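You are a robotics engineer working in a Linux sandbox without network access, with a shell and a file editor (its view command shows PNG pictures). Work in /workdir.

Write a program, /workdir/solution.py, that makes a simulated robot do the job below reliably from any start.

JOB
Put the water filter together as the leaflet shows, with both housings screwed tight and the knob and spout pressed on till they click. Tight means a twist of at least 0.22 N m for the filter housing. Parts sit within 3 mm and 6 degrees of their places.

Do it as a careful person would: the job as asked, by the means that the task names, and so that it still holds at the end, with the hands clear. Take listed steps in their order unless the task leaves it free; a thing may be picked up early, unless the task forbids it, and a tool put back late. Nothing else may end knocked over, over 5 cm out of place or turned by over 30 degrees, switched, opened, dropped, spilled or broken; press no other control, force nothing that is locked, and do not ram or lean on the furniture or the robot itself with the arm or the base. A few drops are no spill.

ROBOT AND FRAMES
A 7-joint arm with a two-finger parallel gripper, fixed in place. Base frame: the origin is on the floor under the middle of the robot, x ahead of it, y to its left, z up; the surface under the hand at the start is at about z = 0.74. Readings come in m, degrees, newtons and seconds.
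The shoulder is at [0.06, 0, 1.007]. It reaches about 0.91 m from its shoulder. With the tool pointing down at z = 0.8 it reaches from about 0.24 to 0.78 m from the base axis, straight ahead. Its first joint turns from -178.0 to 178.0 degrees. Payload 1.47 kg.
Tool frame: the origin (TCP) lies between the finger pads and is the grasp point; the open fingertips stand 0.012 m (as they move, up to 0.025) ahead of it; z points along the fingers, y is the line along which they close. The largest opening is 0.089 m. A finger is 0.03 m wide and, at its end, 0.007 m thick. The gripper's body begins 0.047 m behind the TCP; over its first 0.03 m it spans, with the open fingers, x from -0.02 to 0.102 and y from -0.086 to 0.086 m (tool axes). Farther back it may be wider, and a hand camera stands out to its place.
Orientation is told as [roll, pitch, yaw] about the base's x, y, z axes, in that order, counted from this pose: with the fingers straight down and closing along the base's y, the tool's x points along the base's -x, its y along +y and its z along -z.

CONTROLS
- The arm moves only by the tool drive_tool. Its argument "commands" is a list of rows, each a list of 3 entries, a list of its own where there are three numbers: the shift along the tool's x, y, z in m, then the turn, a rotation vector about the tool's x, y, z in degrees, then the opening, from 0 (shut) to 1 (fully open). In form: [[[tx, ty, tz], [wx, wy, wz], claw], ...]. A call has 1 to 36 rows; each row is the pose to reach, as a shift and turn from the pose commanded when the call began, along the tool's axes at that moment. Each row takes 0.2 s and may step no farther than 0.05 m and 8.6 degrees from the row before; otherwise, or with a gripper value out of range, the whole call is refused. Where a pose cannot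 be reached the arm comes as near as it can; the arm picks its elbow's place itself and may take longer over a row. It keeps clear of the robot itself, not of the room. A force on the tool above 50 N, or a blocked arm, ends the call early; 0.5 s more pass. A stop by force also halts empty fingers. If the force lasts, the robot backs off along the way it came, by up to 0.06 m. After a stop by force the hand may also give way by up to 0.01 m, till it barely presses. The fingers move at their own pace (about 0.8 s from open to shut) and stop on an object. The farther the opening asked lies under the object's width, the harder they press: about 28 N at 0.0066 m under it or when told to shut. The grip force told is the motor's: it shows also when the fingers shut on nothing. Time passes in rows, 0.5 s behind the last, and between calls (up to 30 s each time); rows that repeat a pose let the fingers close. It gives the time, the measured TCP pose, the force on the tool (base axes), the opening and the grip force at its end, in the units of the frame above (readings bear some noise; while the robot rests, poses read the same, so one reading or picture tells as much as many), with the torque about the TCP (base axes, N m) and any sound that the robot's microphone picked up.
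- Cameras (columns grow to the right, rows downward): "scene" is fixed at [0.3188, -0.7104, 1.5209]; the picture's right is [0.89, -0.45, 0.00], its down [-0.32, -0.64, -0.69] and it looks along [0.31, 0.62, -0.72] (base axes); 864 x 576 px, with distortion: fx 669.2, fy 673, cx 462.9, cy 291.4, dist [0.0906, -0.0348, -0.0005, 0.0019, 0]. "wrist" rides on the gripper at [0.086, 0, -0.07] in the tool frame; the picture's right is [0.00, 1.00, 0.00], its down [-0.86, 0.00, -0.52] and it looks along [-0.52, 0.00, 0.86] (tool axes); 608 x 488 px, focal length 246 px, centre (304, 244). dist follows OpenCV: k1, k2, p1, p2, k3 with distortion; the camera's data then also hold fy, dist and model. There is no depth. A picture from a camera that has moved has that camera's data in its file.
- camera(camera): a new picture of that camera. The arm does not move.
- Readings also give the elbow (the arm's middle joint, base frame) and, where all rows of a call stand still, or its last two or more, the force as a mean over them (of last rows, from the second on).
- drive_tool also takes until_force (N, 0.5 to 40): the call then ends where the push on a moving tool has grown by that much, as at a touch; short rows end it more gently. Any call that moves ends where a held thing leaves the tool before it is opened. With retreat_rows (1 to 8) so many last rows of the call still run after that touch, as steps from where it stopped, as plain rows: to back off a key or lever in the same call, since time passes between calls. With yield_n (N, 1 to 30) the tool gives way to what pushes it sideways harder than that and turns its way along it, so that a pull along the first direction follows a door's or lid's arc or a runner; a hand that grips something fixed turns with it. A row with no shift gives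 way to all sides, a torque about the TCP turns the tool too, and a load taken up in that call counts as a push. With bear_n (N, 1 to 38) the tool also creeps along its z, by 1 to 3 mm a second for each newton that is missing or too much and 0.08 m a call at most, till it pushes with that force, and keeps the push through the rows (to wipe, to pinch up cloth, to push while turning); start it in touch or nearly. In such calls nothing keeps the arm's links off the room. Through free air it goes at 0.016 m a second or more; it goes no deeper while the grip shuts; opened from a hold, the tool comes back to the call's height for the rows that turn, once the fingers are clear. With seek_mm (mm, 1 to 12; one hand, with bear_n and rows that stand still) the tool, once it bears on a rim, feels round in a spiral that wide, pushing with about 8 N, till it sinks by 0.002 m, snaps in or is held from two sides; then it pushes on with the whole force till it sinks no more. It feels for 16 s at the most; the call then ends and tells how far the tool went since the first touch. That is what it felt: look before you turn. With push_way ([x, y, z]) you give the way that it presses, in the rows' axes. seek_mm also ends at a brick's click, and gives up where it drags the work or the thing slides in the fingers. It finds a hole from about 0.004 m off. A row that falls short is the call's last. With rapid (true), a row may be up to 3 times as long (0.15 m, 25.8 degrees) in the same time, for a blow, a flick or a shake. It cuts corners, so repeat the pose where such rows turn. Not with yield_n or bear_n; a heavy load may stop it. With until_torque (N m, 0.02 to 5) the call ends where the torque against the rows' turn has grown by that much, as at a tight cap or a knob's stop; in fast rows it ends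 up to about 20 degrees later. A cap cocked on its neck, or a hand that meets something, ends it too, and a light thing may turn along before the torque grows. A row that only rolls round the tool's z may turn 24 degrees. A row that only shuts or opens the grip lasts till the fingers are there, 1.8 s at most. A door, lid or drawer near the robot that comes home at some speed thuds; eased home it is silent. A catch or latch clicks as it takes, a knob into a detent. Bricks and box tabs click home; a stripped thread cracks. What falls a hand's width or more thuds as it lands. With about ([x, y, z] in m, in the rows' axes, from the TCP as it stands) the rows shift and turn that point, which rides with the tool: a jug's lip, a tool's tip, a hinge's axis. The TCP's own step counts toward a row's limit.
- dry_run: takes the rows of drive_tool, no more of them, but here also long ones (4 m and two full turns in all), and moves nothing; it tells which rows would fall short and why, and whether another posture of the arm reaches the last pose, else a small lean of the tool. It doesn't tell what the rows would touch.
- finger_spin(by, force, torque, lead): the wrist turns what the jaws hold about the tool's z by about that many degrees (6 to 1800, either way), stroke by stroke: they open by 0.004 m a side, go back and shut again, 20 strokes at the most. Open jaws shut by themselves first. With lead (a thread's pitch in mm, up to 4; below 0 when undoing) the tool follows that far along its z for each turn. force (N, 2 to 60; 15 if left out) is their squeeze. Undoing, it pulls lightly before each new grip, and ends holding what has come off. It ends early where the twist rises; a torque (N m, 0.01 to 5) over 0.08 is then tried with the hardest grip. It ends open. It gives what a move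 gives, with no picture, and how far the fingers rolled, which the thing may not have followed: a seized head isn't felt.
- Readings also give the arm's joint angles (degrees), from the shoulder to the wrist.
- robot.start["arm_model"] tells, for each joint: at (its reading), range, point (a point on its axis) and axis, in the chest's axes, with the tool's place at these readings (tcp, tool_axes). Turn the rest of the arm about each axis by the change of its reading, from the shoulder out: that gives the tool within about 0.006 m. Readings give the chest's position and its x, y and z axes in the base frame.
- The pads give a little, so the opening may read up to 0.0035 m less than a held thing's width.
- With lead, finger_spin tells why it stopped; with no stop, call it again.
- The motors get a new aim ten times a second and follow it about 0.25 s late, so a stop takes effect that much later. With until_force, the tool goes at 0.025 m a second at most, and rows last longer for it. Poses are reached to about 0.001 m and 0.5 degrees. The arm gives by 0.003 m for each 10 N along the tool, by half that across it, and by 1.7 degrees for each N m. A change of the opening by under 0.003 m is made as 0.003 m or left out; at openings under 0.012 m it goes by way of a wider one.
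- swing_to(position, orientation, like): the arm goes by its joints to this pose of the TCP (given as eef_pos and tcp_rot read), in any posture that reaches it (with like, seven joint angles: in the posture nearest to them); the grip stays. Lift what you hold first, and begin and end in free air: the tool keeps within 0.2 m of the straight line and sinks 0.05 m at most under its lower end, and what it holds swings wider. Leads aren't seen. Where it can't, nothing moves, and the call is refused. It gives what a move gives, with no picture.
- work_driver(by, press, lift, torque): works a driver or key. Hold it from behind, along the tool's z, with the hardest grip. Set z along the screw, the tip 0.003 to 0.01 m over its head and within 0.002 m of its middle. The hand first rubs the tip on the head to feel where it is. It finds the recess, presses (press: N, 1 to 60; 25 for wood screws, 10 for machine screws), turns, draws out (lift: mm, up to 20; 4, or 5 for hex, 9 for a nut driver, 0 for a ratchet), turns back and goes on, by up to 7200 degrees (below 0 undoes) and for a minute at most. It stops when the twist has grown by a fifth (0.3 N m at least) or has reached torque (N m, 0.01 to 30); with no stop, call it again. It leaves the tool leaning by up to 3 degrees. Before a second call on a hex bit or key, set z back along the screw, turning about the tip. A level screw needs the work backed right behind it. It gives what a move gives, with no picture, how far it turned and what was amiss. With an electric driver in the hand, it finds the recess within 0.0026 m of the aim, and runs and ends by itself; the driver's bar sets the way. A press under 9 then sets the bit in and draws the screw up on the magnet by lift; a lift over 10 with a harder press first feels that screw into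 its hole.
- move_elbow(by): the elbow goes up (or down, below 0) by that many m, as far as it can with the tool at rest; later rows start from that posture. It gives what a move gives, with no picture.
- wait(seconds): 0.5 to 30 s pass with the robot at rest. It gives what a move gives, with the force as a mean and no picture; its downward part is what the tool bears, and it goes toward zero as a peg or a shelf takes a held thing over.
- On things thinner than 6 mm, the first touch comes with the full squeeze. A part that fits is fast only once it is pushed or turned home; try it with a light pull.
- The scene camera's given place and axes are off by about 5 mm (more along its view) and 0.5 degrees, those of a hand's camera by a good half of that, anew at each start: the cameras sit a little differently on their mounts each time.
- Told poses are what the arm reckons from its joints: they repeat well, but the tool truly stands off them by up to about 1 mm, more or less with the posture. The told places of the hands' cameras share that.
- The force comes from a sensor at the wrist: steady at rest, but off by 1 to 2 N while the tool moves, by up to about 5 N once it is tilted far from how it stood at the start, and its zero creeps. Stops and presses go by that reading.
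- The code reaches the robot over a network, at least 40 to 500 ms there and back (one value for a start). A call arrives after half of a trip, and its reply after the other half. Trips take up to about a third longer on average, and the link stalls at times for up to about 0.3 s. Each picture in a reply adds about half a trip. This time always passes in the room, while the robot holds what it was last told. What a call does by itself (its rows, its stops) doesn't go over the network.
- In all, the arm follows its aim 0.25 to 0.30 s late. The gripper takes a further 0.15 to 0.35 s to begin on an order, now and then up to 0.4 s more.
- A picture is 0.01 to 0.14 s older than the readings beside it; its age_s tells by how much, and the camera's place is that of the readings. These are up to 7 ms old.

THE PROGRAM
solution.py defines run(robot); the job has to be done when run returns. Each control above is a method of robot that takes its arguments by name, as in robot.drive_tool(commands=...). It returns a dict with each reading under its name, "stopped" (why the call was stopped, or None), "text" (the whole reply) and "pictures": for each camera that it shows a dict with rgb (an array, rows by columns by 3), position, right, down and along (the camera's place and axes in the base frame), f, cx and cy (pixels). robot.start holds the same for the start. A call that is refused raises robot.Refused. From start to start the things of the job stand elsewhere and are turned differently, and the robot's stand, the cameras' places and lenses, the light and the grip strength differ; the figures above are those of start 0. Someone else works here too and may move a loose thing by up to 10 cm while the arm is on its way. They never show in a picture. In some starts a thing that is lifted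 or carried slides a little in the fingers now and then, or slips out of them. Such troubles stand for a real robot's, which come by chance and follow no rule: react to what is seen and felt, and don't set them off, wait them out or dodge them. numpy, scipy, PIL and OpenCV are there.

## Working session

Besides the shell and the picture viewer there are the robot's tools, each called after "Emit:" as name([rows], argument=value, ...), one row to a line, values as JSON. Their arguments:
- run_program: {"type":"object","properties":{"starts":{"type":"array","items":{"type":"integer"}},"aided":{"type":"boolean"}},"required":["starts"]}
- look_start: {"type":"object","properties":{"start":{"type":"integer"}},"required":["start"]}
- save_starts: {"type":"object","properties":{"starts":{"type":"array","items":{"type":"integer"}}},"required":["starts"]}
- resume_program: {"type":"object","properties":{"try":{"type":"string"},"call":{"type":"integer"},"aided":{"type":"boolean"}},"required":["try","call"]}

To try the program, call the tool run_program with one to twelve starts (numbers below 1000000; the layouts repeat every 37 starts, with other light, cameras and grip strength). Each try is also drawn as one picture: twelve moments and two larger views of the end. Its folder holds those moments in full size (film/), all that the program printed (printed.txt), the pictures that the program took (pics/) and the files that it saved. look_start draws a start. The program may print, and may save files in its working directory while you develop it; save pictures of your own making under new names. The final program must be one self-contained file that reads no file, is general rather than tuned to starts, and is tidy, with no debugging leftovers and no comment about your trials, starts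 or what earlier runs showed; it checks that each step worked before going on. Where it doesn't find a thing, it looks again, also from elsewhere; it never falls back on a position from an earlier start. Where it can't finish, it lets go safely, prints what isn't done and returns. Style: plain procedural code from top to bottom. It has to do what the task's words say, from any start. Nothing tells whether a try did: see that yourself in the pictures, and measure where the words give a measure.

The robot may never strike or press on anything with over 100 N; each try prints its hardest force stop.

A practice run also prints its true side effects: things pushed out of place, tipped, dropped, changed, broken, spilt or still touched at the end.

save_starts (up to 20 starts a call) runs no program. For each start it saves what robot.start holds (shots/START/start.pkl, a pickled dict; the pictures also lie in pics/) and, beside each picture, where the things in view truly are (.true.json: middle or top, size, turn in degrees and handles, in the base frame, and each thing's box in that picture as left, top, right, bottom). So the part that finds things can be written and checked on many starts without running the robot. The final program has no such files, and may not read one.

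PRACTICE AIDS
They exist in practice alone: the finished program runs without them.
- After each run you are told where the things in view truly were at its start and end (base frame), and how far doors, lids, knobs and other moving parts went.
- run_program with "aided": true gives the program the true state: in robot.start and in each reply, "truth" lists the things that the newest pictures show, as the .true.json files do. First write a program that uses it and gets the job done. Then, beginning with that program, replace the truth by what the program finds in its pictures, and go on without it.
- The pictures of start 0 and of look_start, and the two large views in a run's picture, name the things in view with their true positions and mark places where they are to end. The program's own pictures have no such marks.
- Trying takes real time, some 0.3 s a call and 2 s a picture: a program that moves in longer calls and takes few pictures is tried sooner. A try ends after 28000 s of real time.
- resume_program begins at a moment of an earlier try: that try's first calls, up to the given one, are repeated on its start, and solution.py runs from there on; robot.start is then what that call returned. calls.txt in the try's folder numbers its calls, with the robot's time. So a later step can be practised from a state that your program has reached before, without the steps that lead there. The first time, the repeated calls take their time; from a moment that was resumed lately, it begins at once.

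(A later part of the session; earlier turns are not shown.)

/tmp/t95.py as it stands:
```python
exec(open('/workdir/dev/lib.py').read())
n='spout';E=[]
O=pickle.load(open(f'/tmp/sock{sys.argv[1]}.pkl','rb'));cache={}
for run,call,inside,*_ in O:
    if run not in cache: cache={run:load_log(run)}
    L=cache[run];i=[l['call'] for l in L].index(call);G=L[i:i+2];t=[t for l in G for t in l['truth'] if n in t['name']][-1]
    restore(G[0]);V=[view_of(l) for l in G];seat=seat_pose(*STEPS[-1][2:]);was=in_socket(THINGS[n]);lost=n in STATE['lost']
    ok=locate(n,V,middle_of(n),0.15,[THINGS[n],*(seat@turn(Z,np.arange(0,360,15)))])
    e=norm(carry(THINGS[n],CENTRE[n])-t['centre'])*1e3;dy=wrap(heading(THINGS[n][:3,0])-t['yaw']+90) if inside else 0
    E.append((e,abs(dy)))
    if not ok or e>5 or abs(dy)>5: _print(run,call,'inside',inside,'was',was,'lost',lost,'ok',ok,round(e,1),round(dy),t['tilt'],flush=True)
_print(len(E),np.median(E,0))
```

Emit:
run_program(starts=[123,124,125,126,127,128,129,130,131,132,133,134])

```text
start 123: the program ran to its end; ended at 1022 s after 484 calls; force stops 0; side effects: none; picture: runs/050_start123/film.png
truly, at the start (base frame, m): sealing ring middle [0.54, -0.195, 0.754], turned -90.0 degrees; white filter cartridge middle [0.65, 0.357, 0.787], turned 82.0 degrees; sealing ring middle [0.542, -0.27, 0.754], turned -88.0 degrees; black filter cartridge middle [0.461, 0.155, 0.787], turned 35.0 degrees; filter housing middle [0.69, 0.035, 0.768], turned -29.0 degrees; filter housing middle [0.758, 0.426, 0.768], turned 133.0 degrees; spout middle [0.403, 0.021, 0.751], turned 87.0 degrees; tap knob middle [0.445, -0.286, 0.751], turned -38.0 degrees
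truly, at the end (base frame, m): sealing ring middle [0.59, 0.142, 0.77], turned -79.0 degrees; white filter cartridge middle [0.59, 0.143, 0.83], turned 82.0 degrees; sealing ring middle [0.59, 0.054, 0.77], turned -82.0 degrees; black filter cartridge middle [0.59, 0.055, 0.83], turned 30.0 degrees; filter housing middle [0.59, 0.142, 0.839], turned 119.0 degrees; filter housing middle [0.59, 0.054, 0.839], turned -136.0 degrees; spout middle [0.587, -0.016, 0.831], turned -90.0 degrees; tap knob middle [0.572, -0.06, 0.779], turned -42.0 degrees
the filter is put together

start 124: the program ran to its end; ended at 1567 s after 761 calls; force stops 0; side effects: none; picture: runs/050_start124/film.png
truly, at the start (base frame, m): sealing ring middle [0.538, -0.206, 0.754], turned -89.0 degrees; white filter cartridge middle [0.478, -0.045, 0.787], turned 101.0 degrees; sealing ring middle [0.543, -0.278, 0.754], turned -92.0 degrees; black filter cartridge middle [0.562, 0.27, 0.787], turned -33.0 degrees; filter housing middle [0.819, 0.325, 0.768], turned -71.0 degrees; filter housing middle [0.7, 0.121, 0.768], turned -105.0 degrees; spout middle [0.73, -0.041, 0.751], turned 72.0 degrees; tap knob middle [0.426, -0.295, 0.751], turned 18.0 degrees
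truly, at the end (base frame, m): sealing ring middle [0.59, 0.142, 0.77], turned -87.0 degrees; white filter cartridge middle [0.591, 0.142, 0.83], turned 103.0 degrees; sealing ring middle [0.59, 0.054, 0.77], turned -94.0 degrees; black filter cartridge middle [0.59, 0.054, 0.83], turned -38.0 degrees; filter housing middle [0.59, 0.054, 0.839], turned 159.0 degrees; filter housing middle [0.59, 0.142, 0.839], turned 139.0 degrees; spout middle [0.587, -0.016, 0.831], turned -90.0 degrees; tap knob middle [0.572, -0.06, 0.779], turned 14.0 degrees
trying again: the held thing left the tool; the commanded pose is now the measured one
the filter is put together

start 125: the program ran to its end; ended at 1074 s after 506 calls; force stops 0; side effects: none; picture: runs/050_start125/film.png
truly, at the start (base frame, m): sealing ring middle [0.538, -0.245, 0.754], turned -89.0 degrees; white filter cartridge middle [0.439, -0.008, 0.787], turned -76.0 degrees; sealing ring middle [0.54, -0.335, 0.754], turned -90.0 degrees; black filter cartridge middle [0.436, 0.083, 0.787], turned 175.0 degrees; filter housing middle [0.498, 0.278, 0.768], turned 157.0 degrees; filter housing middle [0.62, 0.22, 0.768], turned -84.0 degrees; spout middle [0.689, -0.124, 0.751], turned -81.0 degrees; tap knob middle [0.373, -0.104, 0.751], turned 105.0 degrees
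truly, at the end (base frame, m): sealing ring middle [0.59, 0.092, 0.77], turned -90.0 degrees; white filter cartridge middle [0.589, 0.092, 0.83], turned -76.0 degrees; sealing ring middle [0.59, 0.004, 0.77], turned -101.0 degrees; black filter cartridge middle [0.59, 0.005, 0.83], turned -180.0 degrees; filter housing middle [0.59, 0.004, 0.839], turned -107.0 degrees; filter housing middle [0.59, 0.092, 0.839], turned -32.0 degrees; spout middle [0.587, -0.066, 0.831], turned -90.0 degrees; tap knob middle [0.572, -0.11, 0.779], turned 90.0 degrees
the filter is put together

start 126: the program ran to its end; ended at 1071 s after 541 calls; force stops 0; side effects: none; picture: runs/050_start126/film.png
truly, at the start (base frame, m): sealing ring middle [0.59, -0.145, 0.754], turned -90.0 degrees; white filter cartridge middle [0.567, 0.293, 0.787], turned 157.0 degrees; sealing ring middle [0.59, -0.235, 0.754], turned -90.0 degrees; black filter cartridge middle [0.451, 0.266, 0.787], turned 61.0 degrees; filter housing middle [0.74, 0.035, 0.768], turned 160.0 degrees; filter housing middle [0.744, 0.196, 0.768], turned 69.0 degrees; spout middle [0.807, -0.085, 0.751], turned -39.0 degrees; tap knob middle [0.468, -0.096, 0.751], turned 96.0 degrees
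truly, at the end (base frame, m): sealing ring middle [0.64, 0.192, 0.77], turned -94.0 degrees; white filter cartridge middle [0.641, 0.192, 0.83], turned 157.0 degrees; sealing ring middle [0.639, 0.104, 0.77], turned -90.0 degrees; black filter cartridge middle [0.641, 0.105, 0.83], turned 61.0 degrees; filter housing middle [0.64, 0.104, 0.839], turned -111.0 degrees; filter housing middle [0.64, 0.192, 0.839], turned 119.0 degrees; spout middle [0.637, 0.034, 0.831], turned -90.0 degrees; tap knob middle [0.622, -0.01, 0.779], turned 91.0 degrees
the filter is put together

start 127: the program ran to its end; ended at 1077 s after 554 calls; force stops 0; side effects: none; picture: runs/050_start127/film.png
truly, at the start (base frame, m): sealing ring middle [0.54, -0.145, 0.754], turned -90.0 degrees; white filter cartridge middle [0.558, 0.475, 0.787], turned -90.0 degrees; sealing ring middle [0.541, -0.232, 0.754], turned -86.0 degrees; black filter cartridge middle [0.532, 0.557, 0.787], turned -85.0 degrees; filter housing middle [0.508, 0.191, 0.768], turned -142.0 degrees; filter housing middle [0.426, 0.4, 0.768], turned -25.0 degrees; spout middle [0.766, 0.114, 0.751], turned -37.0 degrees; tap knob middle [0.733, -0.05, 0.751], turned -98.0 degrees
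truly, at the end (base frame, m): sealing ring middle [0.589, 0.192, 0.77], turned -88.0 degrees; white filter cartridge middle [0.59, 0.193, 0.83], turned -85.0 degrees; sealing ring middle [0.59, 0.104, 0.77], turned -87.0 degrees; black filter cartridge middle [0.59, 0.103, 0.83], turned -91.0 degrees; filter housing middle [0.59, 0.192, 0.839], turned 152.0 degrees; filter housing middle [0.59, 0.104, 0.839], turned -103.0 degrees; spout middle [0.587, 0.034, 0.831], turned -90.0 degrees; tap knob middle [0.572, -0.01, 0.779], turned -99.0 degrees
the filter is put together

start 128: the program ran to its end; ended at 1261 s after 628 calls; force stops 0; side effects: none; picture: runs/050_start128/film.png
truly, at the start (base frame, m): sealing ring middle [0.54, -0.245, 0.754], turned -90.0 degrees; white filter cartridge middle [0.435, -0.045, 0.787], turned 84.0 degrees; sealing ring middle [0.539, -0.33, 0.754], turned -87.0 degrees; black filter cartridge middle [0.76, 0.345, 0.787], turned 176.0 degrees; filter housing middle [0.497, 0.344, 0.768], turned -44.0 degrees; filter housing middle [0.5, 0.185, 0.768], turned 74.0 degrees; spout middle [0.643, -0.291, 0.75], turned -168.0 degrees; tap knob middle [0.516, 0.011, 0.751], turned -121.0 degrees
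truly, at the end (base frame, m): sealing ring middle [0.59, 0.092, 0.77], turned -68.0 degrees; white filter cartridge middle [0.59, 0.092, 0.83], turned 80.0 degrees; sealing ring middle [0.59, 0.004, 0.77], turned -87.0 degrees; black filter cartridge middle [0.59, 0.004, 0.83], turned 176.0 degrees; filter housing middle [0.59, 0.004, 0.839], turned -106.0 degrees; filter housing middle [0.59, 0.092, 0.839], turned 108.0 degrees; spout middle [0.587, -0.066, 0.831], turned -90.0 degrees; tap knob middle [0.572, -0.11, 0.779], turned -62.0 degrees
trying again: stopped in row 9: the held thing left the tool; the commanded pose is now the measured one
trying again: stopped in row 8: the held thing left the tool; the commanded pose is now the measured one
the filter is put together

start 129: the program ran to its end; ended at 1452 s after 689 calls; force stops 0; side effects: none; picture: runs/050_start129/film.png
truly, at the start (base frame, m): sealing ring middle [0.54, 0.105, 0.754], turned -90.0 degrees; white filter cartridge middle [0.672, 0.491, 0.787], turned -56.0 degrees; sealing ring middle [0.54, 0.015, 0.754], turned -90.0 degrees; black filter cartridge middle [0.413, 0.555, 0.787], turned -154.0 degrees; filter housing middle [0.504, 0.376, 0.768], turned -137.0 degrees; filter housing middle [0.762, 0.461, 0.768], turned 118.0 degrees; spout middle [0.52, 0.201, 0.761], turned -177.0 degrees; tap knob middle [0.66, 0.215, 0.751], turned 75.0 degrees
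truly, at the end (base frame, m): sealing ring middle [0.59, 0.442, 0.77], turned -15.0 degrees; white filter cartridge middle [0.59, 0.442, 0.83], turned -52.0 degrees; sealing ring middle [0.59, 0.354, 0.77], turned -90.0 degrees; black filter cartridge middle [0.59, 0.354, 0.83], turned -153.0 degrees; filter housing middle [0.59, 0.442, 0.839], turned -167.0 degrees; filter housing middle [0.59, 0.354, 0.839], turned -143.0 degrees; spout middle [0.587, 0.284, 0.831], turned -90.0 degrees; tap knob middle [0.572, 0.24, 0.779], turned 70.0 degrees
trying again: stopped in row 11: the held thing left the tool; the commanded pose is now the measured one
trying again: stopped in row 6: the held thing left the tool; the commanded pose is now the measured one
trying again: stopped in row 6: the held thing left the tool; the commanded pose is now the measured one
the filter is put together

start 130: the program ran to its end; ended at 1089 s after 534 calls; force stops 0; side effects: none; picture: runs/050_start130/film.png
truly, at the start (base frame, m): sealing ring middle [0.54, -0.195, 0.754], turned -90.0 degrees; white filter cartridge middle [0.439, 0.057, 0.787], turned -62.0 degrees; sealing ring middle [0.539, -0.288, 0.754], turned -90.0 degrees; black filter cartridge middle [0.47, 0.218, 0.787], turned -96.0 degrees; filter housing middle [0.69, 0.022, 0.768], turned 34.0 degrees; filter housing middle [0.642, 0.282, 0.768], turned 59.0 degrees; spout middle [0.782, -0.166, 0.751], turned -98.0 degrees; tap knob middle [0.515, -0.079, 0.751], turned 143.0 degrees
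truly, at the end (base frame, m): sealing ring middle [0.59, 0.143, 0.77], turned -76.0 degrees; white filter cartridge middle [0.591, 0.143, 0.83], turned -57.0 degrees; sealing ring middle [0.59, 0.054, 0.77], turned -86.0 degrees; black filter cartridge middle [0.59, 0.054, 0.83], turned -95.0 degrees; filter housing middle [0.59, 0.054, 0.839], turned -96.0 degrees; filter housing middle [0.59, 0.142, 0.839], turned 108.0 degrees; spout middle [0.587, -0.015, 0.831], turned -91.0 degrees; tap knob middle [0.572, -0.06, 0.779], turned 143.0 degrees
the filter is put together

start 131: the program ran to its end; ended at 1064 s after 554 calls; force stops 0; side effects: none; picture: runs/050_start131/film.png
truly, at the start (base frame, m): sealing ring middle [0.315, -0.59, 0.754], turned -135.0 degrees; white filter cartridge middle [0.373, -0.365, 0.787], turned -68.0 degrees; sealing ring middle [0.251, -0.654, 0.754], turned -135.0 degrees; black filter cartridge middle [0.637, -0.267, 0.787], turned 155.0 degrees; filter housing middle [0.487, -0.278, 0.768], turned 32.0 degrees; filter housing middle [0.718, -0.48, 0.768], turned -155.0 degrees; spout middle [0.64, -0.417, 0.751], turned 35.0 degrees; tap knob middle [0.136, -0.539, 0.751], turned 10.0 degrees
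truly, at the end (base frame, m): sealing ring middle [0.589, -0.387, 0.77], turned -148.0 degrees; white filter cartridge middle [0.589, -0.387, 0.83], turned -62.0 degrees; sealing ring middle [0.527, -0.45, 0.77], turned -118.0 degrees; black filter cartridge middle [0.526, -0.45, 0.83], turned 160.0 degrees; filter housing middle [0.588, -0.387, 0.839], turned 59.0 degrees; filter housing middle [0.526, -0.45, 0.839], turned -117.0 degrees; spout middle [0.474, -0.497, 0.831], turned -135.0 degrees; tap knob middle [0.433, -0.518, 0.779], turned 15.0 degrees
the filter is put together

start 132: the program ran to its end; ended at 1060 s after 561 calls; force stops 0; side effects: none; picture: runs/050_start132/film.png
truly, at the start (base frame, m): sealing ring middle [0.539, -0.387, 0.754], turned -88.0 degrees; white filter cartridge middle [0.521, -0.172, 0.787], turned 178.0 degrees; sealing ring middle [0.496, -0.495, 0.755], turned -69.0 degrees; black filter cartridge middle [0.705, -0.058, 0.787], turned 94.0 degrees; filter housing middle [0.716, 0.112, 0.768], turned -142.0 degrees; filter housing middle [0.588, 0.232, 0.768], turned 103.0 degrees; spout middle [0.457, -0.533, 0.751], turned 103.0 degrees; tap knob middle [0.448, -0.36, 0.751], turned 9.0 degrees
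truly, at the end (base frame, m): sealing ring middle [0.59, -0.058, 0.77], turned -90.0 degrees; white filter cartridge middle [0.591, -0.058, 0.83], turned -180.0 degrees; sealing ring middle [0.59, -0.145, 0.77], turned -76.0 degrees; black filter cartridge middle [0.59, -0.146, 0.83], turned 79.0 degrees; filter housing middle [0.59, -0.058, 0.839], turned -171.0 degrees; filter housing middle [0.59, -0.146, 0.839], turned 30.0 degrees; spout middle [0.587, -0.216, 0.831], turned -90.0 degrees; tap knob middle [0.572, -0.26, 0.779], turned 5.0 degrees
trying again: stopped in row 9: the held thing left the tool; the commanded pose is now the measured one
trying again: the first housing is no longer where it was
the filter is put together

start 133: the program ran to its end; ended at 1098 s after 520 calls; force stops 0; side effects: none; picture: runs/050_start133/film.png
truly, at the start (base frame, m): sealing ring middle [0.536, -0.002, 0.754], turned -89.0 degrees; white filter cartridge middle [0.673, 0.354, 0.787], turned 35.0 degrees; sealing ring middle [0.539, -0.085, 0.754], turned -92.0 degrees; black filter cartridge middle [0.547, 0.637, 0.787], turned -140.0 degrees; filter housing middle [0.496, 0.297, 0.768], turned 90.0 degrees; filter housing middle [0.703, 0.568, 0.768], turned -131.0 degrees; spout middle [0.685, -0.001, 0.751], turned 113.0 degrees; tap knob middle [0.723, -0.141, 0.751], turned 135.0 degrees
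truly, at the end (base frame, m): sealing ring middle [0.59, 0.342, 0.77], turned -94.0 degrees; white filter cartridge middle [0.59, 0.342, 0.83], turned 35.0 degrees; sealing ring middle [0.59, 0.255, 0.77], turned -95.0 degrees; black filter cartridge middle [0.59, 0.255, 0.83], turned -145.0 degrees; filter housing middle [0.59, 0.342, 0.839], turned 128.0 degrees; filter housing middle [0.59, 0.254, 0.839], turned -82.0 degrees; spout middle [0.587, 0.184, 0.831], turned -91.0 degrees; tap knob middle [0.572, 0.14, 0.779], turned 130.0 degrees
the filter is put together

start 134: the program ran to its end; ended at 1106 s after 502 calls; force stops 0; side effects: none; picture: runs/050_start134/film.png
truly, at the start (base frame, m): sealing ring middle [0.59, 0.315, 0.754], turned -45.0 degrees; white filter cartridge middle [0.367, 0.478, 0.787], turned 82.0 degrees; sealing ring middle [0.654, 0.251, 0.754], turned -45.0 degrees; black filter cartridge middle [0.438, 0.744, 0.787], turned 137.0 degrees; filter housing middle [0.274, 0.644, 0.768], turned 116.0 degrees; filter housing middle [0.558, 0.636, 0.768], turned 105.0 degrees; spout middle [0.399, 0.323, 0.751], turned -151.0 degrees; tap knob middle [0.583, 0.485, 0.751], turned 114.0 degrees
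truly, at the end (base frame, m): sealing ring middle [0.387, 0.588, 0.77], turned -33.0 degrees; white filter cartridge middle [0.388, 0.589, 0.83], turned 80.0 degrees; sealing ring middle [0.45, 0.526, 0.77], turned -50.0 degrees; black filter cartridge middle [0.45, 0.527, 0.83], turned 137.0 degrees; filter housing middle [0.387, 0.588, 0.839], turned -163.0 degrees; filter housing middle [0.45, 0.526, 0.839], turned -53.0 degrees; spout middle [0.497, 0.474, 0.831], turned -45.0 degrees; tap knob middle [0.518, 0.433, 0.779], turned 119.0 degrees
trying again: it found no way there; nothing moved
the filter is put together
```

Emit:
run_program(starts=[135,136,137,138,139,140,141,142,143,144,145,146])

```text
start 135: the program ran to its end; ended at 1067 s after 496 calls; force stops 0; side effects: none; picture: runs/051_start135/film.png
truly, at the start (base frame, m): sealing ring middle [0.54, -0.195, 0.754], turned -90.0 degrees; white filter cartridge middle [0.512, 0.331, 0.787], turned -112.0 degrees; sealing ring middle [0.54, -0.285, 0.754], turned -90.0 degrees; black filter cartridge middle [0.645, 0.236, 0.787], turned 175.0 degrees; filter housing middle [0.463, 0.414, 0.768], turned 42.0 degrees; filter housing middle [0.706, 0.095, 0.768], turned -16.0 degrees; spout middle [0.638, -0.183, 0.751], turned -105.0 degrees; tap knob middle [0.783, 0.109, 0.751], turned 135.0 degrees
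truly, at the end (base frame, m): sealing ring middle [0.59, 0.142, 0.77], turned -92.0 degrees; white filter cartridge middle [0.59, 0.143, 0.83], turned -107.0 degrees; sealing ring middle [0.59, 0.054, 0.77], turned -76.0 degrees; black filter cartridge middle [0.59, 0.054, 0.83], turned 170.0 degrees; filter housing middle [0.59, 0.054, 0.839], turned -92.0 degrees; filter housing middle [0.59, 0.142, 0.839], turned 174.0 degrees; spout middle [0.587, -0.016, 0.831], turned -90.0 degrees; tap knob middle [0.572, -0.06, 0.779], turned 140.0 degrees
trying again: stopped in row 24: the held thing left the tool; the commanded pose is now the measured one
the filter is put together

start 136: the program ran to its end; ended at 993 s after 503 calls; force stops 0; side effects: none; picture: runs/051_start136/film.png
truly, at the start (base frame, m): sealing ring middle [0.54, -0.295, 0.754], turned -90.0 degrees; white filter cartridge middle [0.617, 0.344, 0.787], turned 45.0 degrees; sealing ring middle [0.539, -0.383, 0.754], turned -89.0 degrees; black filter cartridge middle [0.685, -0.056, 0.787], turned 20.0 degrees; filter housing middle [0.458, -0.028, 0.768], turned 88.0 degrees; filter housing middle [0.52, 0.167, 0.768], turned -52.0 degrees; spout middle [0.737, -0.325, 0.751], turned -105.0 degrees; tap knob middle [0.476, -0.32, 0.751], turned -92.0 degrees
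truly, at the end (base frame, m): sealing ring middle [0.59, 0.042, 0.77], turned -98.0 degrees; white filter cartridge middle [0.59, 0.042, 0.83], turned 45.0 degrees; sealing ring middle [0.59, -0.045, 0.77], turned -80.0 degrees; black filter cartridge middle [0.589, -0.046, 0.83], turned 34.0 degrees; filter housing middle [0.59, -0.046, 0.839], turned -36.0 degrees; filter housing middle [0.59, 0.042, 0.839], turned 156.0 degrees; spout middle [0.587, -0.116, 0.831], turned -89.0 degrees; tap knob middle [0.572, -0.16, 0.779], turned -92.0 degrees
the filter is put together

start 137: the program ran to its end; ended at 1624 s after 948 calls; force stops 0; side effects: none; picture: runs/051_start137/film.png
truly, at the start (base frame, m): sealing ring middle [0.589, -0.296, 0.754], turned -91.0 degrees; white filter cartridge middle [0.55, 0.065, 0.787], turned -97.0 degrees; sealing ring middle [0.59, -0.385, 0.754], turned -90.0 degrees; black filter cartridge middle [0.508, 0.208, 0.787], turned 80.0 degrees; filter housing middle [0.655, 0.173, 0.768], turned 105.0 degrees; filter housing middle [0.673, 0.338, 0.768], turned 31.0 degrees; spout middle [0.717, -0.266, 0.751], turned -66.0 degrees; tap knob middle [0.498, -0.07, 0.751], turned 52.0 degrees
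truly, at the end (base frame, m): sealing ring middle [0.639, 0.042, 0.77], turned -91.0 degrees; white filter cartridge middle [0.64, 0.042, 0.83], turned -90.0 degrees; sealing ring middle [0.64, -0.046, 0.77], turned -95.0 degrees; black filter cartridge middle [0.641, -0.046, 0.83], turned 90.0 degrees; filter housing middle [0.64, 0.042, 0.839], turned 103.0 degrees; filter housing middle [0.64, -0.046, 0.839], turned -106.0 degrees; spout middle [0.637, -0.116, 0.831], turned -90.0 degrees; tap knob middle [0.622, -0.16, 0.779], turned 46.0 degrees
trying again: stopped in row 5: the held thing left the tool; the commanded pose is now the measured one
the spout does not go in, and is taken anew
trying again: stopped in row 8: the held thing left the tool; the commanded pose is now the measured one
the filter is put together

start 138: the program ran to its end; ended at 1076 s after 496 calls; force stops 0; side effects: none; picture: runs/051_start138/film.png
truly, at the start (base frame, m): sealing ring middle [0.54, -0.195, 0.754], turned -90.0 degrees; white filter cartridge middle [0.614, 0.315, 0.787], turned 122.0 degrees; sealing ring middle [0.54, -0.285, 0.754], turned -90.0 degrees; black filter cartridge middle [0.365, 0.166, 0.787], turned 109.0 degrees; filter housing middle [0.727, 0.129, 0.768], turned 37.0 degrees; filter housing middle [0.517, 0.463, 0.768], turned -4.0 degrees; spout middle [0.652, -0.248, 0.751], turned 175.0 degrees; tap knob middle [0.693, -0.067, 0.751], turned 152.0 degrees
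truly, at the end (base frame, m): sealing ring middle [0.59, 0.142, 0.77], turned -97.0 degrees; white filter cartridge middle [0.59, 0.143, 0.83], turned 122.0 degrees; sealing ring middle [0.591, 0.054, 0.77], turned -83.0 degrees; black filter cartridge middle [0.59, 0.054, 0.83], turned 60.0 degrees; filter housing middle [0.59, 0.142, 0.839], turned 27.0 degrees; filter housing middle [0.59, 0.054, 0.839], turned -88.0 degrees; spout middle [0.587, -0.016, 0.831], turned -90.0 degrees; tap knob middle [0.572, -0.06, 0.779], turned 148.0 degrees
the filter is put together

start 139: the program ran to its end; ended at 1157 s after 504 calls; force stops 0; side effects: none; picture: runs/051_start139/film.png
truly, at the start (base frame, m): sealing ring middle [0.54, -0.395, 0.754], turned -90.0 degrees; white filter cartridge middle [0.678, -0.202, 0.787], turned 107.0 degrees; sealing ring middle [0.54, -0.485, 0.754], turned -89.0 degrees; black filter cartridge middle [0.518, -0.045, 0.787], turned -118.0 degrees; filter housing middle [0.697, 0.063, 0.768], turned 118.0 degrees; filter housing middle [0.624, 0.276, 0.768], turned -35.0 degrees; spout middle [0.455, -0.195, 0.751], turned -77.0 degrees; tap knob middle [0.698, -0.278, 0.751], turned -103.0 degrees
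truly, at the end (base frame, m): sealing ring middle [0.59, -0.058, 0.77], turned -92.0 degrees; white filter cartridge middle [0.589, -0.058, 0.83], turned 112.0 degrees; sealing ring middle [0.59, -0.146, 0.77], turned -87.0 degrees; black filter cartridge middle [0.591, -0.146, 0.83], turned -123.0 degrees; filter housing middle [0.59, -0.058, 0.839], turned 85.0 degrees; filter housing middle [0.59, -0.146, 0.839], turned -107.0 degrees; spout middle [0.587, -0.216, 0.831], turned -90.0 degrees; tap knob middle [0.572, -0.26, 0.779], turned -97.0 degrees
the filter is put together

start 140: the program ran to its end; ended at 960 s after 511 calls; force stops 0; side effects: none; picture: runs/051_start140/film.png
truly, at the start (base frame, m): sealing ring middle [0.541, -0.198, 0.754], turned -87.0 degrees; white filter cartridge middle [0.693, 0.144, 0.787], turned 131.0 degrees; sealing ring middle [0.54, -0.285, 0.754], turned -90.0 degrees; black filter cartridge middle [0.494, 0.126, 0.787], turned 56.0 degrees; filter housing middle [0.494, 0.276, 0.768], turned 133.0 degrees; filter housing middle [0.643, 0.341, 0.768], turned -63.0 degrees; spout middle [0.657, 0.008, 0.75], turned 153.0 degrees; tap knob middle [0.514, -0.066, 0.751], turned -160.0 degrees
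truly, at the end (base frame, m): sealing ring middle [0.59, 0.142, 0.77], turned -87.0 degrees; white filter cartridge middle [0.59, 0.142, 0.83], turned 136.0 degrees; sealing ring middle [0.59, 0.054, 0.77], turned -93.0 degrees; black filter cartridge middle [0.59, 0.054, 0.83], turned 60.0 degrees; filter housing middle [0.59, 0.142, 0.839], turned 141.0 degrees; filter housing middle [0.59, 0.054, 0.839], turned -92.0 degrees; spout middle [0.587, -0.016, 0.831], turned -90.0 degrees; tap knob middle [0.572, -0.06, 0.779], turned -160.0 degrees
the filter is put together

start 141: the program ran to its end; ended at 1189 s after 547 calls; force stops 0; side effects: none; picture: runs/051_start141/film.png
truly, at the start (base frame, m): sealing ring middle [0.541, -0.152, 0.754], turned -88.0 degrees; white filter cartridge middle [0.719, 0.164, 0.787], turned -157.0 degrees; sealing ring middle [0.54, -0.235, 0.754], turned -90.0 degrees; black filter cartridge middle [0.537, 0.49, 0.787], turned 158.0 degrees; filter housing middle [0.463, 0.352, 0.768], turned -85.0 degrees; filter housing middle [0.796, 0.451, 0.768], turned -22.0 degrees; spout middle [0.691, -0.251, 0.751], turned 129.0 degrees; tap knob middle [0.503, 0.12, 0.751], turned 24.0 degrees
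truly, at the end (base frame, m): sealing ring middle [0.59, 0.192, 0.77], turned -87.0 degrees; white filter cartridge middle [0.589, 0.192, 0.83], turned -150.0 degrees; sealing ring middle [0.59, 0.105, 0.77], turned -92.0 degrees; black filter cartridge middle [0.59, 0.104, 0.83], turned 152.0 degrees; filter housing middle [0.59, 0.192, 0.839], turned 176.0 degrees; filter housing middle [0.59, 0.104, 0.839], turned -86.0 degrees; spout middle [0.587, 0.034, 0.831], turned -90.0 degrees; tap knob middle [0.572, -0.01, 0.779], turned 15.0 degrees
trying again: the knob is no longer where it was
trying again: it found no way there; nothing moved
the filter is put together

start 142: the program ran to its end; ended at 1071 s after 506 calls; force stops 0; side effects: none; picture: runs/051_start142/film.png
truly, at the start (base frame, m): sealing ring middle [0.54, -0.145, 0.754], turned -90.0 degrees; white filter cartridge middle [0.508, 0.131, 0.787], turned 123.0 degrees; sealing ring middle [0.54, -0.235, 0.754], turned -90.0 degrees; black filter cartridge middle [0.581, 0.51, 0.787], turned -96.0 degrees; filter housing middle [0.432, 0.234, 0.768], turned 150.0 degrees; filter housing middle [0.689, 0.206, 0.768], turned -80.0 degrees; spout middle [0.758, -0.029, 0.751], turned -24.0 degrees; tap knob middle [0.683, -0.197, 0.751], turned 85.0 degrees
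truly, at the end (base frame, m): sealing ring middle [0.59, 0.193, 0.77], turned -93.0 degrees; white filter cartridge middle [0.59, 0.192, 0.83], turned 121.0 degrees; sealing ring middle [0.59, 0.104, 0.77], turned -87.0 degrees; black filter cartridge middle [0.591, 0.105, 0.83], turned -90.0 degrees; filter housing middle [0.59, 0.104, 0.839], turned -92.0 degrees; filter housing middle [0.59, 0.192, 0.839], turned 128.0 degrees; spout middle [0.587, 0.035, 0.831], turned -91.0 degrees; tap knob middle [0.572, -0.01, 0.779], turned 89.0 degrees
trying again: the second housing has left the fingers
the filter is put together

start 143: the program ran to its end; ended at 1405 s after 612 calls; force stops 0; side effects: none; picture: runs/051_start143/film.png
truly, at the start (base frame, m): sealing ring middle [0.54, -0.245, 0.754], turned -90.0 degrees; white filter cartridge middle [0.747, 0.053, 0.787], turned -72.0 degrees; sealing ring middle [0.54, -0.335, 0.754], turned -90.0 degrees; black filter cartridge middle [0.433, 0.098, 0.787], turned -88.0 degrees; filter housing middle [0.682, -0.055, 0.768], turned 72.0 degrees; filter housing middle [0.577, 0.225, 0.768], turned -37.0 degrees; spout middle [0.699, -0.304, 0.751], turned 72.0 degrees; tap knob middle [0.571, -0.431, 0.751], turned 17.0 degrees
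truly, at the end (base frame, m): sealing ring middle [0.59, 0.093, 0.77], turned -85.0 degrees; white filter cartridge middle [0.591, 0.092, 0.83], turned -72.0 degrees; sealing ring middle [0.589, 0.004, 0.77], turned -92.0 degrees; black filter cartridge middle [0.591, 0.004, 0.83], turned -90.0 degrees; filter housing middle [0.59, 0.004, 0.839], turned -96.0 degrees; filter housing middle [0.59, 0.092, 0.839], turned 106.0 degrees; spout middle [0.587, -0.066, 0.831], turned -91.0 degrees; tap knob middle [0.572, -0.11, 0.779], turned 6.0 degrees
trying again: the knob has left the fingers
trying again: stopped in row 1: the held thing left the tool; the commanded pose is now the measured one
trying again: stopped in row 10: the held thing left the tool; the commanded pose is now the measured one
the filter is put together

start 144: the program ran to its end; ended at 1030 s after 500 calls; force stops 0; side effects: none; picture: runs/051_start144/film.png
truly, at the start (base frame, m): sealing ring middle [0.32, -0.516, 0.754], turned -134.0 degrees; white filter cartridge middle [0.711, -0.447, 0.787], turned 9.0 degrees; sealing ring middle [0.251, -0.583, 0.754], turned -135.0 degrees; black filter cartridge middle [0.441, -0.14, 0.787], turned -22.0 degrees; filter housing middle [0.505, -0.278, 0.768], turned 171.0 degrees; filter housing middle [0.743, -0.276, 0.768], turned 70.0 degrees; spout middle [0.581, -0.423, 0.75], turned 96.0 degrees; tap knob middle [0.497, -0.707, 0.751], turned -136.0 degrees
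truly, at the end (base frame, m): sealing ring middle [0.588, -0.317, 0.77], turned -144.0 degrees; white filter cartridge middle [0.589, -0.317, 0.83], turned 9.0 degrees; sealing ring middle [0.526, -0.379, 0.77], turned -148.0 degrees; black filter cartridge middle [0.527, -0.379, 0.83], turned -17.0 degrees; filter housing middle [0.588, -0.317, 0.839], turned 108.0 degrees; filter housing middle [0.526, -0.379, 0.839], turned -160.0 degrees; spout middle [0.474, -0.426, 0.831], turned -135.0 degrees; tap knob middle [0.433, -0.447, 0.779], turned -135.0 degrees
the filter is put together

start 145: the program ran to its end; ended at 975 s after 466 calls; force stops 0; side effects: none; picture: runs/051_start145/film.png
truly, at the start (base frame, m): sealing ring middle [0.54, -0.106, 0.754], turned -90.0 degrees; white filter cartridge middle [0.564, 0.505, 0.787], turned 67.0 degrees; sealing ring middle [0.54, -0.185, 0.754], turned -90.0 degrees; black filter cartridge middle [0.621, 0.433, 0.787], turned 149.0 degrees; filter housing middle [0.44, 0.465, 0.768], turned 150.0 degrees; filter housing middle [0.736, 0.448, 0.768], turned 85.0 degrees; spout middle [0.714, 0.002, 0.751], turned 24.0 degrees; tap knob middle [0.405, 0.144, 0.751], turned 75.0 degrees
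truly, at the end (base frame, m): sealing ring middle [0.59, 0.242, 0.77], turned -96.0 degrees; white filter cartridge middle [0.589, 0.242, 0.83], turned 67.0 degrees; sealing ring middle [0.59, 0.155, 0.77], turned -95.0 degrees; black filter cartridge middle [0.59, 0.155, 0.83], turned 154.0 degrees; filter housing middle [0.59, 0.154, 0.839], turned -90.0 degrees; filter housing middle [0.59, 0.242, 0.839], turned 128.0 degrees; spout middle [0.587, 0.083, 0.831], turned -87.0 degrees; tap knob middle [0.572, 0.04, 0.779], turned 71.0 degrees
the filter is put together

start 146: the program ran to its end; ended at 1051 s after 497 calls; force stops 0; side effects: none; picture: runs/051_start146/film.png
truly, at the start (base frame, m): sealing ring middle [0.54, -0.395, 0.754], turned -90.0 degrees; white filter cartridge middle [0.759, 0.286, 0.787], turned 31.0 degrees; sealing ring middle [0.54, -0.485, 0.754], turned -90.0 degrees; black filter cartridge middle [0.732, -0.011, 0.787], turned 161.0 degrees; filter housing middle [0.581, 0.061, 0.768], turned -42.0 degrees; filter housing middle [0.734, 0.101, 0.768], turned -127.0 degrees; spout middle [0.716, -0.114, 0.751], turned -178.0 degrees; tap knob middle [0.441, -0.25, 0.751], turned 126.0 degrees
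truly, at the end (base frame, m): sealing ring middle [0.59, -0.058, 0.77], turned -86.0 degrees; white filter cartridge middle [0.591, -0.058, 0.83], turned 27.0 degrees; sealing ring middle [0.59, -0.146, 0.77], turned -92.0 degrees; black filter cartridge middle [0.591, -0.146, 0.83], turned 155.0 degrees; filter housing middle [0.59, -0.058, 0.839], turned -49.0 degrees; filter housing middle [0.59, -0.146, 0.839], turned -111.0 degrees; spout middle [0.587, -0.216, 0.831], turned -90.0 degrees; tap knob middle [0.572, -0.26, 0.779], turned 127.0 degrees
the filter is put together
```

Emit:
run_program(starts=[147,148,149,150,151,152,153,154,155,156,157,158])

```text
start 147: the program ran to its end; ended at 1080 s after 502 calls; force stops 0; side effects: none; picture: runs/052_start147/film.png
truly, at the start (base frame, m): sealing ring middle [0.589, -0.195, 0.754], turned -86.0 degrees; white filter cartridge middle [0.571, 0.097, 0.787], turned 79.0 degrees; sealing ring middle [0.589, -0.29, 0.754], turned -91.0 degrees; black filter cartridge middle [0.568, 0.254, 0.787], turned -13.0 degrees; filter housing middle [0.627, 0.525, 0.768], turned 103.0 degrees; filter housing middle [0.688, 0.295, 0.768], turned 144.0 degrees; spout middle [0.738, 0.043, 0.751], turned 138.0 degrees; tap knob middle [0.541, 0.015, 0.751], turned -40.0 degrees
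truly, at the end (base frame, m): sealing ring middle [0.64, 0.142, 0.77], turned -90.0 degrees; white filter cartridge middle [0.64, 0.143, 0.83], turned 85.0 degrees; sealing ring middle [0.64, 0.054, 0.77], turned -95.0 degrees; black filter cartridge middle [0.641, 0.054, 0.83], turned -14.0 degrees; filter housing middle [0.64, 0.054, 0.839], turned -91.0 degrees; filter housing middle [0.64, 0.142, 0.839], turned 123.0 degrees; spout middle [0.637, -0.016, 0.831], turned -90.0 degrees; tap knob middle [0.622, -0.06, 0.779], turned -45.0 degrees
the filter is put together

start 148: the program ran to its end; ended at 1174 s after 598 calls; force stops 0; side effects: none; picture: runs/052_start148/film.png
truly, at the start (base frame, m): sealing ring middle [0.59, -0.345, 0.754], turned -90.0 degrees; white filter cartridge middle [0.515, -0.017, 0.787], turned 167.0 degrees; sealing ring middle [0.59, -0.435, 0.754], turned -90.0 degrees; black filter cartridge middle [0.803, -0.044, 0.787], turned 32.0 degrees; filter housing middle [0.764, 0.11, 0.768], turned 89.0 degrees; filter housing middle [0.531, 0.176, 0.768], turned -22.0 degrees; spout middle [0.767, -0.079, 0.751], turned -67.0 degrees; tap knob middle [0.736, -0.207, 0.751], turned 24.0 degrees
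truly, at the end (base frame, m): sealing ring middle [0.64, -0.008, 0.77], turned -87.0 degrees; white filter cartridge middle [0.64, -0.007, 0.83], turned 166.0 degrees; sealing ring middle [0.64, -0.095, 0.77], turned -57.0 degrees; black filter cartridge middle [0.64, -0.096, 0.83], turned 47.0 degrees; filter housing middle [0.64, -0.008, 0.839], turned 127.0 degrees; filter housing middle [0.64, -0.096, 0.839], turned 170.0 degrees; spout middle [0.637, -0.166, 0.831], turned -90.0 degrees; tap knob middle [0.622, -0.21, 0.779], turned 30.0 degrees
trying again: the first ring has left the fingers
trying again: the second ring has left the fingers
trying again: stopped in row 10: the held thing left the tool; the commanded pose is now the measured one
the filter is put together

start 149: the program ran to its end; ended at 1073 s after 541 calls; force stops 0; side effects: none; picture: runs/052_start149/film.png
truly, at the start (base frame, m): sealing ring middle [0.59, -0.345, 0.754], turned -90.0 degrees; white filter cartridge middle [0.549, -0.167, 0.787], turned 101.0 degrees; sealing ring middle [0.59, -0.435, 0.754], turned -90.0 degrees; black filter cartridge middle [0.474, -0.069, 0.787], turned 168.0 degrees; filter housing middle [0.701, 0.079, 0.768], turned 50.0 degrees; filter housing middle [0.736, 0.319, 0.768], turned -104.0 degrees; spout middle [0.775, -0.029, 0.751], turned -20.0 degrees; tap knob middle [0.768, -0.496, 0.751], turned 83.0 degrees
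truly, at the end (base frame, m): sealing ring middle [0.64, -0.008, 0.77], turned -94.0 degrees; white filter cartridge middle [0.64, -0.008, 0.83], turned 107.0 degrees; sealing ring middle [0.64, -0.095, 0.77], turned -84.0 degrees; black filter cartridge middle [0.641, -0.096, 0.83], turned 164.0 degrees; filter housing middle [0.64, -0.008, 0.839], turned 95.0 degrees; filter housing middle [0.64, -0.096, 0.839], turned -118.0 degrees; spout middle [0.637, -0.166, 0.831], turned -90.0 degrees; tap knob middle [0.622, -0.21, 0.779], turned 83.0 degrees
the filter is put together

start 150: the program ran to its end; ended at 1302 s after 656 calls; force stops 0; side effects: none; picture: runs/052_start150/film.png
truly, at the start (base frame, m): sealing ring middle [0.54, -0.145, 0.754], turned -90.0 degrees; white filter cartridge middle [0.61, 0.457, 0.787], turned 7.0 degrees; sealing ring middle [0.54, -0.235, 0.754], turned -90.0 degrees; black filter cartridge middle [0.444, 0.148, 0.787], turned 8.0 degrees; filter housing middle [0.418, 0.331, 0.768], turned 84.0 degrees; filter housing middle [0.785, 0.455, 0.768], turned 69.0 degrees; spout middle [0.623, -0.139, 0.751], turned 126.0 degrees; tap knob middle [0.698, 0.062, 0.751], turned 27.0 degrees; leaflet middle [0.874, 0.017, 0.873], turned -102.0 degrees
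truly, at the end (base frame, m): sealing ring middle [0.59, 0.192, 0.77], turned -121.0 degrees; white filter cartridge middle [0.59, 0.193, 0.83], turned 11.0 degrees; sealing ring middle [0.59, 0.104, 0.77], turned -79.0 degrees; black filter cartridge middle [0.591, 0.105, 0.83], turned 2.0 degrees; filter housing middle [0.59, 0.192, 0.839], turned 116.0 degrees; filter housing middle [0.59, 0.104, 0.839], turned -98.0 degrees; spout middle [0.587, 0.034, 0.831], turned -90.0 degrees; tap knob middle [0.572, -0.01, 0.779], turned 32.0 degrees
trying again: stopped in row 5: the held thing left the tool; the commanded pose is now the measured one
trying again: the fingers missed the first ring
trying again: the fingers missed the first ring
trying again: stopped in row 9: the held thing left the tool; the commanded pose is now the measured one
trying again: the fingers missed the first ring
the filter is put together

start 151: the program ran to its end; ended at 1284 s after 604 calls; force stops 0; side effects: none; picture: runs/052_start151/film.png
truly, at the start (base frame, m): sealing ring middle [0.54, -0.145, 0.754], turned -90.0 degrees; white filter cartridge middle [0.452, 0.28, 0.787], turned 52.0 degrees; sealing ring middle [0.54, -0.235, 0.754], turned -90.0 degrees; black filter cartridge middle [0.74, 0.474, 0.787], turned 136.0 degrees; filter housing middle [0.473, 0.118, 0.768], turned -157.0 degrees; filter housing middle [0.674, 0.311, 0.768], turned -90.0 degrees; spout middle [0.666, 0.111, 0.751], turned 108.0 degrees; tap knob middle [0.677, -0.036, 0.751], turned 14.0 degrees
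truly, at the end (base frame, m): sealing ring middle [0.589, 0.192, 0.77], turned -85.0 degrees; white filter cartridge middle [0.591, 0.192, 0.83], turned 57.0 degrees; sealing ring middle [0.589, 0.104, 0.77], turned -84.0 degrees; black filter cartridge middle [0.59, 0.104, 0.83], turned 136.0 degrees; filter housing middle [0.59, 0.192, 0.839], turned 120.0 degrees; filter housing middle [0.59, 0.104, 0.839], turned -81.0 degrees; spout middle [0.587, 0.036, 0.831], turned -94.0 degrees; tap knob middle [0.572, -0.01, 0.779], turned 14.0 degrees
the filter is put together

start 152: the program ran to its end; ended at 1210 s after 547 calls; force stops 0; side effects: none; picture: runs/052_start152/film.png
truly, at the start (base frame, m): sealing ring middle [0.541, -0.103, 0.754], turned -86.0 degrees; white filter cartridge middle [0.521, 0.537, 0.787], turned 0.0 degrees; sealing ring middle [0.539, -0.189, 0.754], turned -92.0 degrees; black filter cartridge middle [0.671, 0.38, 0.787], turned -77.0 degrees; filter housing middle [0.462, 0.329, 0.768], turned 162.0 degrees; filter housing middle [0.766, 0.121, 0.768], turned 172.0 degrees; spout middle [0.524, 0.135, 0.752], turned -129.0 degrees; tap knob middle [0.678, -0.231, 0.751], turned 18.0 degrees
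truly, at the end (base frame, m): sealing ring middle [0.589, 0.242, 0.77], turned -86.0 degrees; white filter cartridge middle [0.591, 0.242, 0.83], turned -4.0 degrees; sealing ring middle [0.59, 0.154, 0.77], turned -103.0 degrees; black filter cartridge middle [0.591, 0.154, 0.83], turned -76.0 degrees; filter housing middle [0.59, 0.242, 0.839], turned 120.0 degrees; filter housing middle [0.59, 0.154, 0.839], turned -84.0 degrees; spout middle [0.587, 0.085, 0.831], turned -93.0 degrees; tap knob middle [0.572, 0.04, 0.779], turned 22.0 degrees
trying again: the first ring has left the fingers
the filter is put together

start 153: the program ran to its end; ended at 986 s after 469 calls; force stops 0; side effects: none; picture: runs/052_start153/film.png
truly, at the start (base frame, m): sealing ring middle [0.539, -0.2, 0.754], turned -90.0 degrees; white filter cartridge middle [0.63, 0.441, 0.787], turned -48.0 degrees; sealing ring middle [0.54, -0.285, 0.754], turned -90.0 degrees; black filter cartridge middle [0.517, 0.089, 0.787], turned -128.0 degrees; filter housing middle [0.714, 0.0, 0.768], turned -105.0 degrees; filter housing middle [0.656, 0.329, 0.768], turned 179.0 degrees; spout middle [0.47, -0.093, 0.751], turned -93.0 degrees; tap knob middle [0.795, -0.145, 0.751], turned 158.0 degrees
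truly, at the end (base frame, m): sealing ring middle [0.589, 0.142, 0.77], turned -85.0 degrees; white filter cartridge middle [0.59, 0.142, 0.83], turned -43.0 degrees; sealing ring middle [0.59, 0.054, 0.77], turned -91.0 degrees; black filter cartridge middle [0.59, 0.054, 0.83], turned -114.0 degrees; filter housing middle [0.59, 0.142, 0.839], turned 129.0 degrees; filter housing middle [0.59, 0.054, 0.839], turned -90.0 degrees; spout middle [0.587, -0.016, 0.831], turned -90.0 degrees; tap knob middle [0.572, -0.06, 0.779], turned 152.0 degrees
the filter is put together

start 154: the program ran to its end; ended at 1296 s after 571 calls; force stops 0; side effects: none; picture: runs/052_start154/film.png
truly, at the start (base frame, m): sealing ring middle [0.59, -0.195, 0.754], turned -90.0 degrees; white filter cartridge middle [0.551, 0.449, 0.787], turned -64.0 degrees; sealing ring middle [0.59, -0.285, 0.754], turned -90.0 degrees; black filter cartridge middle [0.567, 0.073, 0.787], turned 164.0 degrees; filter housing middle [0.462, 0.078, 0.768], turned 131.0 degrees; filter housing middle [0.695, 0.303, 0.768], turned -16.0 degrees; spout middle [0.73, -0.2, 0.751], turned 80.0 degrees; tap knob middle [0.554, -0.075, 0.751], turned 34.0 degrees
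truly, at the end (base frame, m): sealing ring middle [0.64, 0.142, 0.77], turned -86.0 degrees; white filter cartridge middle [0.641, 0.142, 0.83], turned -59.0 degrees; sealing ring middle [0.64, 0.054, 0.77], turned -86.0 degrees; black filter cartridge middle [0.641, 0.054, 0.83], turned 168.0 degrees; filter housing middle [0.64, 0.054, 0.839], turned 179.0 degrees; filter housing middle [0.64, 0.142, 0.839], turned -105.0 degrees; spout middle [0.637, -0.016, 0.831], turned -90.0 degrees; tap knob middle [0.622, -0.06, 0.779], turned 29.0 degrees
the filter is put together

start 155: the program ran to its end; ended at 1431 s after 657 calls; force stops 0; side effects: none; picture: runs/052_start155/film.png
truly, at the start (base frame, m): sealing ring middle [0.587, -0.148, 0.754], turned -91.0 degrees; white filter cartridge middle [0.54, 0.068, 0.787], turned -16.0 degrees; sealing ring middle [0.59, -0.235, 0.754], turned -90.0 degrees; black filter cartridge middle [0.515, 0.292, 0.787], turned -51.0 degrees; filter housing middle [0.822, 0.25, 0.768], turned 86.0 degrees; filter housing middle [0.563, 0.452, 0.768], turned -27.0 degrees; spout middle [0.569, -0.078, 0.75], turned -132.0 degrees; tap knob middle [0.813, -0.206, 0.751], turned -111.0 degrees
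truly, at the end (base frame, m): sealing ring middle [0.64, 0.192, 0.77], turned -94.0 degrees; white filter cartridge middle [0.64, 0.192, 0.83], turned -7.0 degrees; sealing ring middle [0.64, 0.105, 0.77], turned -87.0 degrees; black filter cartridge middle [0.64, 0.104, 0.83], turned -50.0 degrees; filter housing middle [0.64, 0.192, 0.839], turned 114.0 degrees; filter housing middle [0.64, 0.104, 0.839], turned -104.0 degrees; spout middle [0.637, 0.034, 0.831], turned -90.0 degrees; tap knob middle [0.622, -0.01, 0.779], turned -85.0 degrees
trying again: the fingers missed the first ring
trying again: the knob is caught
the filter is put together

start 156: the program ran to its end; ended at 1277 s after 644 calls; force stops 0; side effects: none; picture: runs/052_start156/film.png
truly, at the start (base frame, m): sealing ring middle [0.541, -0.15, 0.754], turned -89.0 degrees; white filter cartridge middle [0.555, 0.324, 0.787], turned 87.0 degrees; sealing ring middle [0.541, -0.229, 0.754], turned -89.0 degrees; black filter cartridge middle [0.521, 0.225, 0.787], turned -164.0 degrees; filter housing middle [0.678, 0.481, 0.768], turned 60.0 degrees; filter housing middle [0.683, 0.226, 0.768], turned -87.0 degrees; spout middle [0.701, 0.054, 0.751], turned 66.0 degrees; tap knob middle [0.612, -0.114, 0.751], turned 172.0 degrees
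truly, at the end (base frame, m): sealing ring middle [0.59, 0.192, 0.77], turned -88.0 degrees; white filter cartridge middle [0.59, 0.193, 0.83], turned 87.0 degrees; sealing ring middle [0.591, 0.104, 0.77], turned -91.0 degrees; black filter cartridge middle [0.59, 0.104, 0.83], turned -159.0 degrees; filter housing middle [0.59, 0.104, 0.839], turned -71.0 degrees; filter housing middle [0.59, 0.192, 0.839], turned 130.0 degrees; spout middle [0.587, 0.034, 0.831], turned -90.0 degrees; tap knob middle [0.572, -0.01, 0.779], turned 167.0 degrees
trying again: stopped in row 9: the held thing left the tool; the commanded pose is now the measured one
the filter is put together

start 157: the program ran to its end; ended at 1040 s after 542 calls; force stops 0; side effects: none; picture: runs/052_start157/film.png
truly, at the start (base frame, m): sealing ring middle [0.539, -0.097, 0.754], turned -90.0 degrees; white filter cartridge middle [0.747, 0.107, 0.787], turned -143.0 degrees; sealing ring middle [0.54, -0.185, 0.754], turned -90.0 degrees; black filter cartridge middle [0.553, 0.344, 0.787], turned -129.0 degrees; filter housing middle [0.587, 0.56, 0.768], turned 54.0 degrees; filter housing middle [0.697, 0.386, 0.768], turned 71.0 degrees; spout middle [0.393, 0.09, 0.751], turned 64.0 degrees; tap knob middle [0.714, -0.251, 0.751], turned -172.0 degrees
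truly, at the end (base frame, m): sealing ring middle [0.59, 0.242, 0.77], turned -88.0 degrees; white filter cartridge middle [0.59, 0.242, 0.83], turned -139.0 degrees; sealing ring middle [0.59, 0.154, 0.77], turned -90.0 degrees; black filter cartridge middle [0.59, 0.154, 0.83], turned -129.0 degrees; filter housing middle [0.59, 0.154, 0.839], turned -65.0 degrees; filter housing middle [0.59, 0.242, 0.839], turned 131.0 degrees; spout middle [0.587, 0.084, 0.831], turned -90.0 degrees; tap knob middle [0.572, 0.04, 0.779], turned -168.0 degrees
trying again: stopped in row 9: the held thing left the tool; the commanded pose is now the measured one
the filter is put together

start 158: the program ran to its end; ended at 1346 s after 634 calls; force stops 0; side effects: none; picture: runs/052_start158/film.png
truly, at the start (base frame, m): sealing ring middle [0.64, -0.195, 0.754], turned -90.0 degrees; white filter cartridge middle [0.737, 0.34, 0.787], turned -71.0 degrees; sealing ring middle [0.64, -0.285, 0.754], turned -90.0 degrees; black filter cartridge middle [0.657, 0.273, 0.787], turned -96.0 degrees; filter housing middle [0.478, 0.112, 0.768], turned 148.0 degrees; filter housing middle [0.847, 0.14, 0.768], turned 138.0 degrees; spout middle [0.756, -0.061, 0.751], turned 62.0 degrees; tap knob middle [0.625, 0.065, 0.751], turned 36.0 degrees
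truly, at the end (base frame, m): sealing ring middle [0.69, 0.143, 0.77], turned -90.0 degrees; white filter cartridge middle [0.691, 0.142, 0.83], turned -71.0 degrees; sealing ring middle [0.69, 0.054, 0.77], turned -96.0 degrees; black filter cartridge middle [0.69, 0.055, 0.83], turned -43.0 degrees; filter housing middle [0.69, 0.054, 0.839], turned -18.0 degrees; filter housing middle [0.69, 0.142, 0.839], turned 136.0 degrees; spout middle [0.687, -0.016, 0.831], turned -90.0 degrees; tap knob middle [0.672, -0.06, 0.779], turned 32.0 degrees
trying again: stopped in row 1: the held thing left the tool; the commanded pose is now the measured one
trying again: stopped in row 7: the held thing left the tool; the commanded pose is now the measured one
the filter is put together
```

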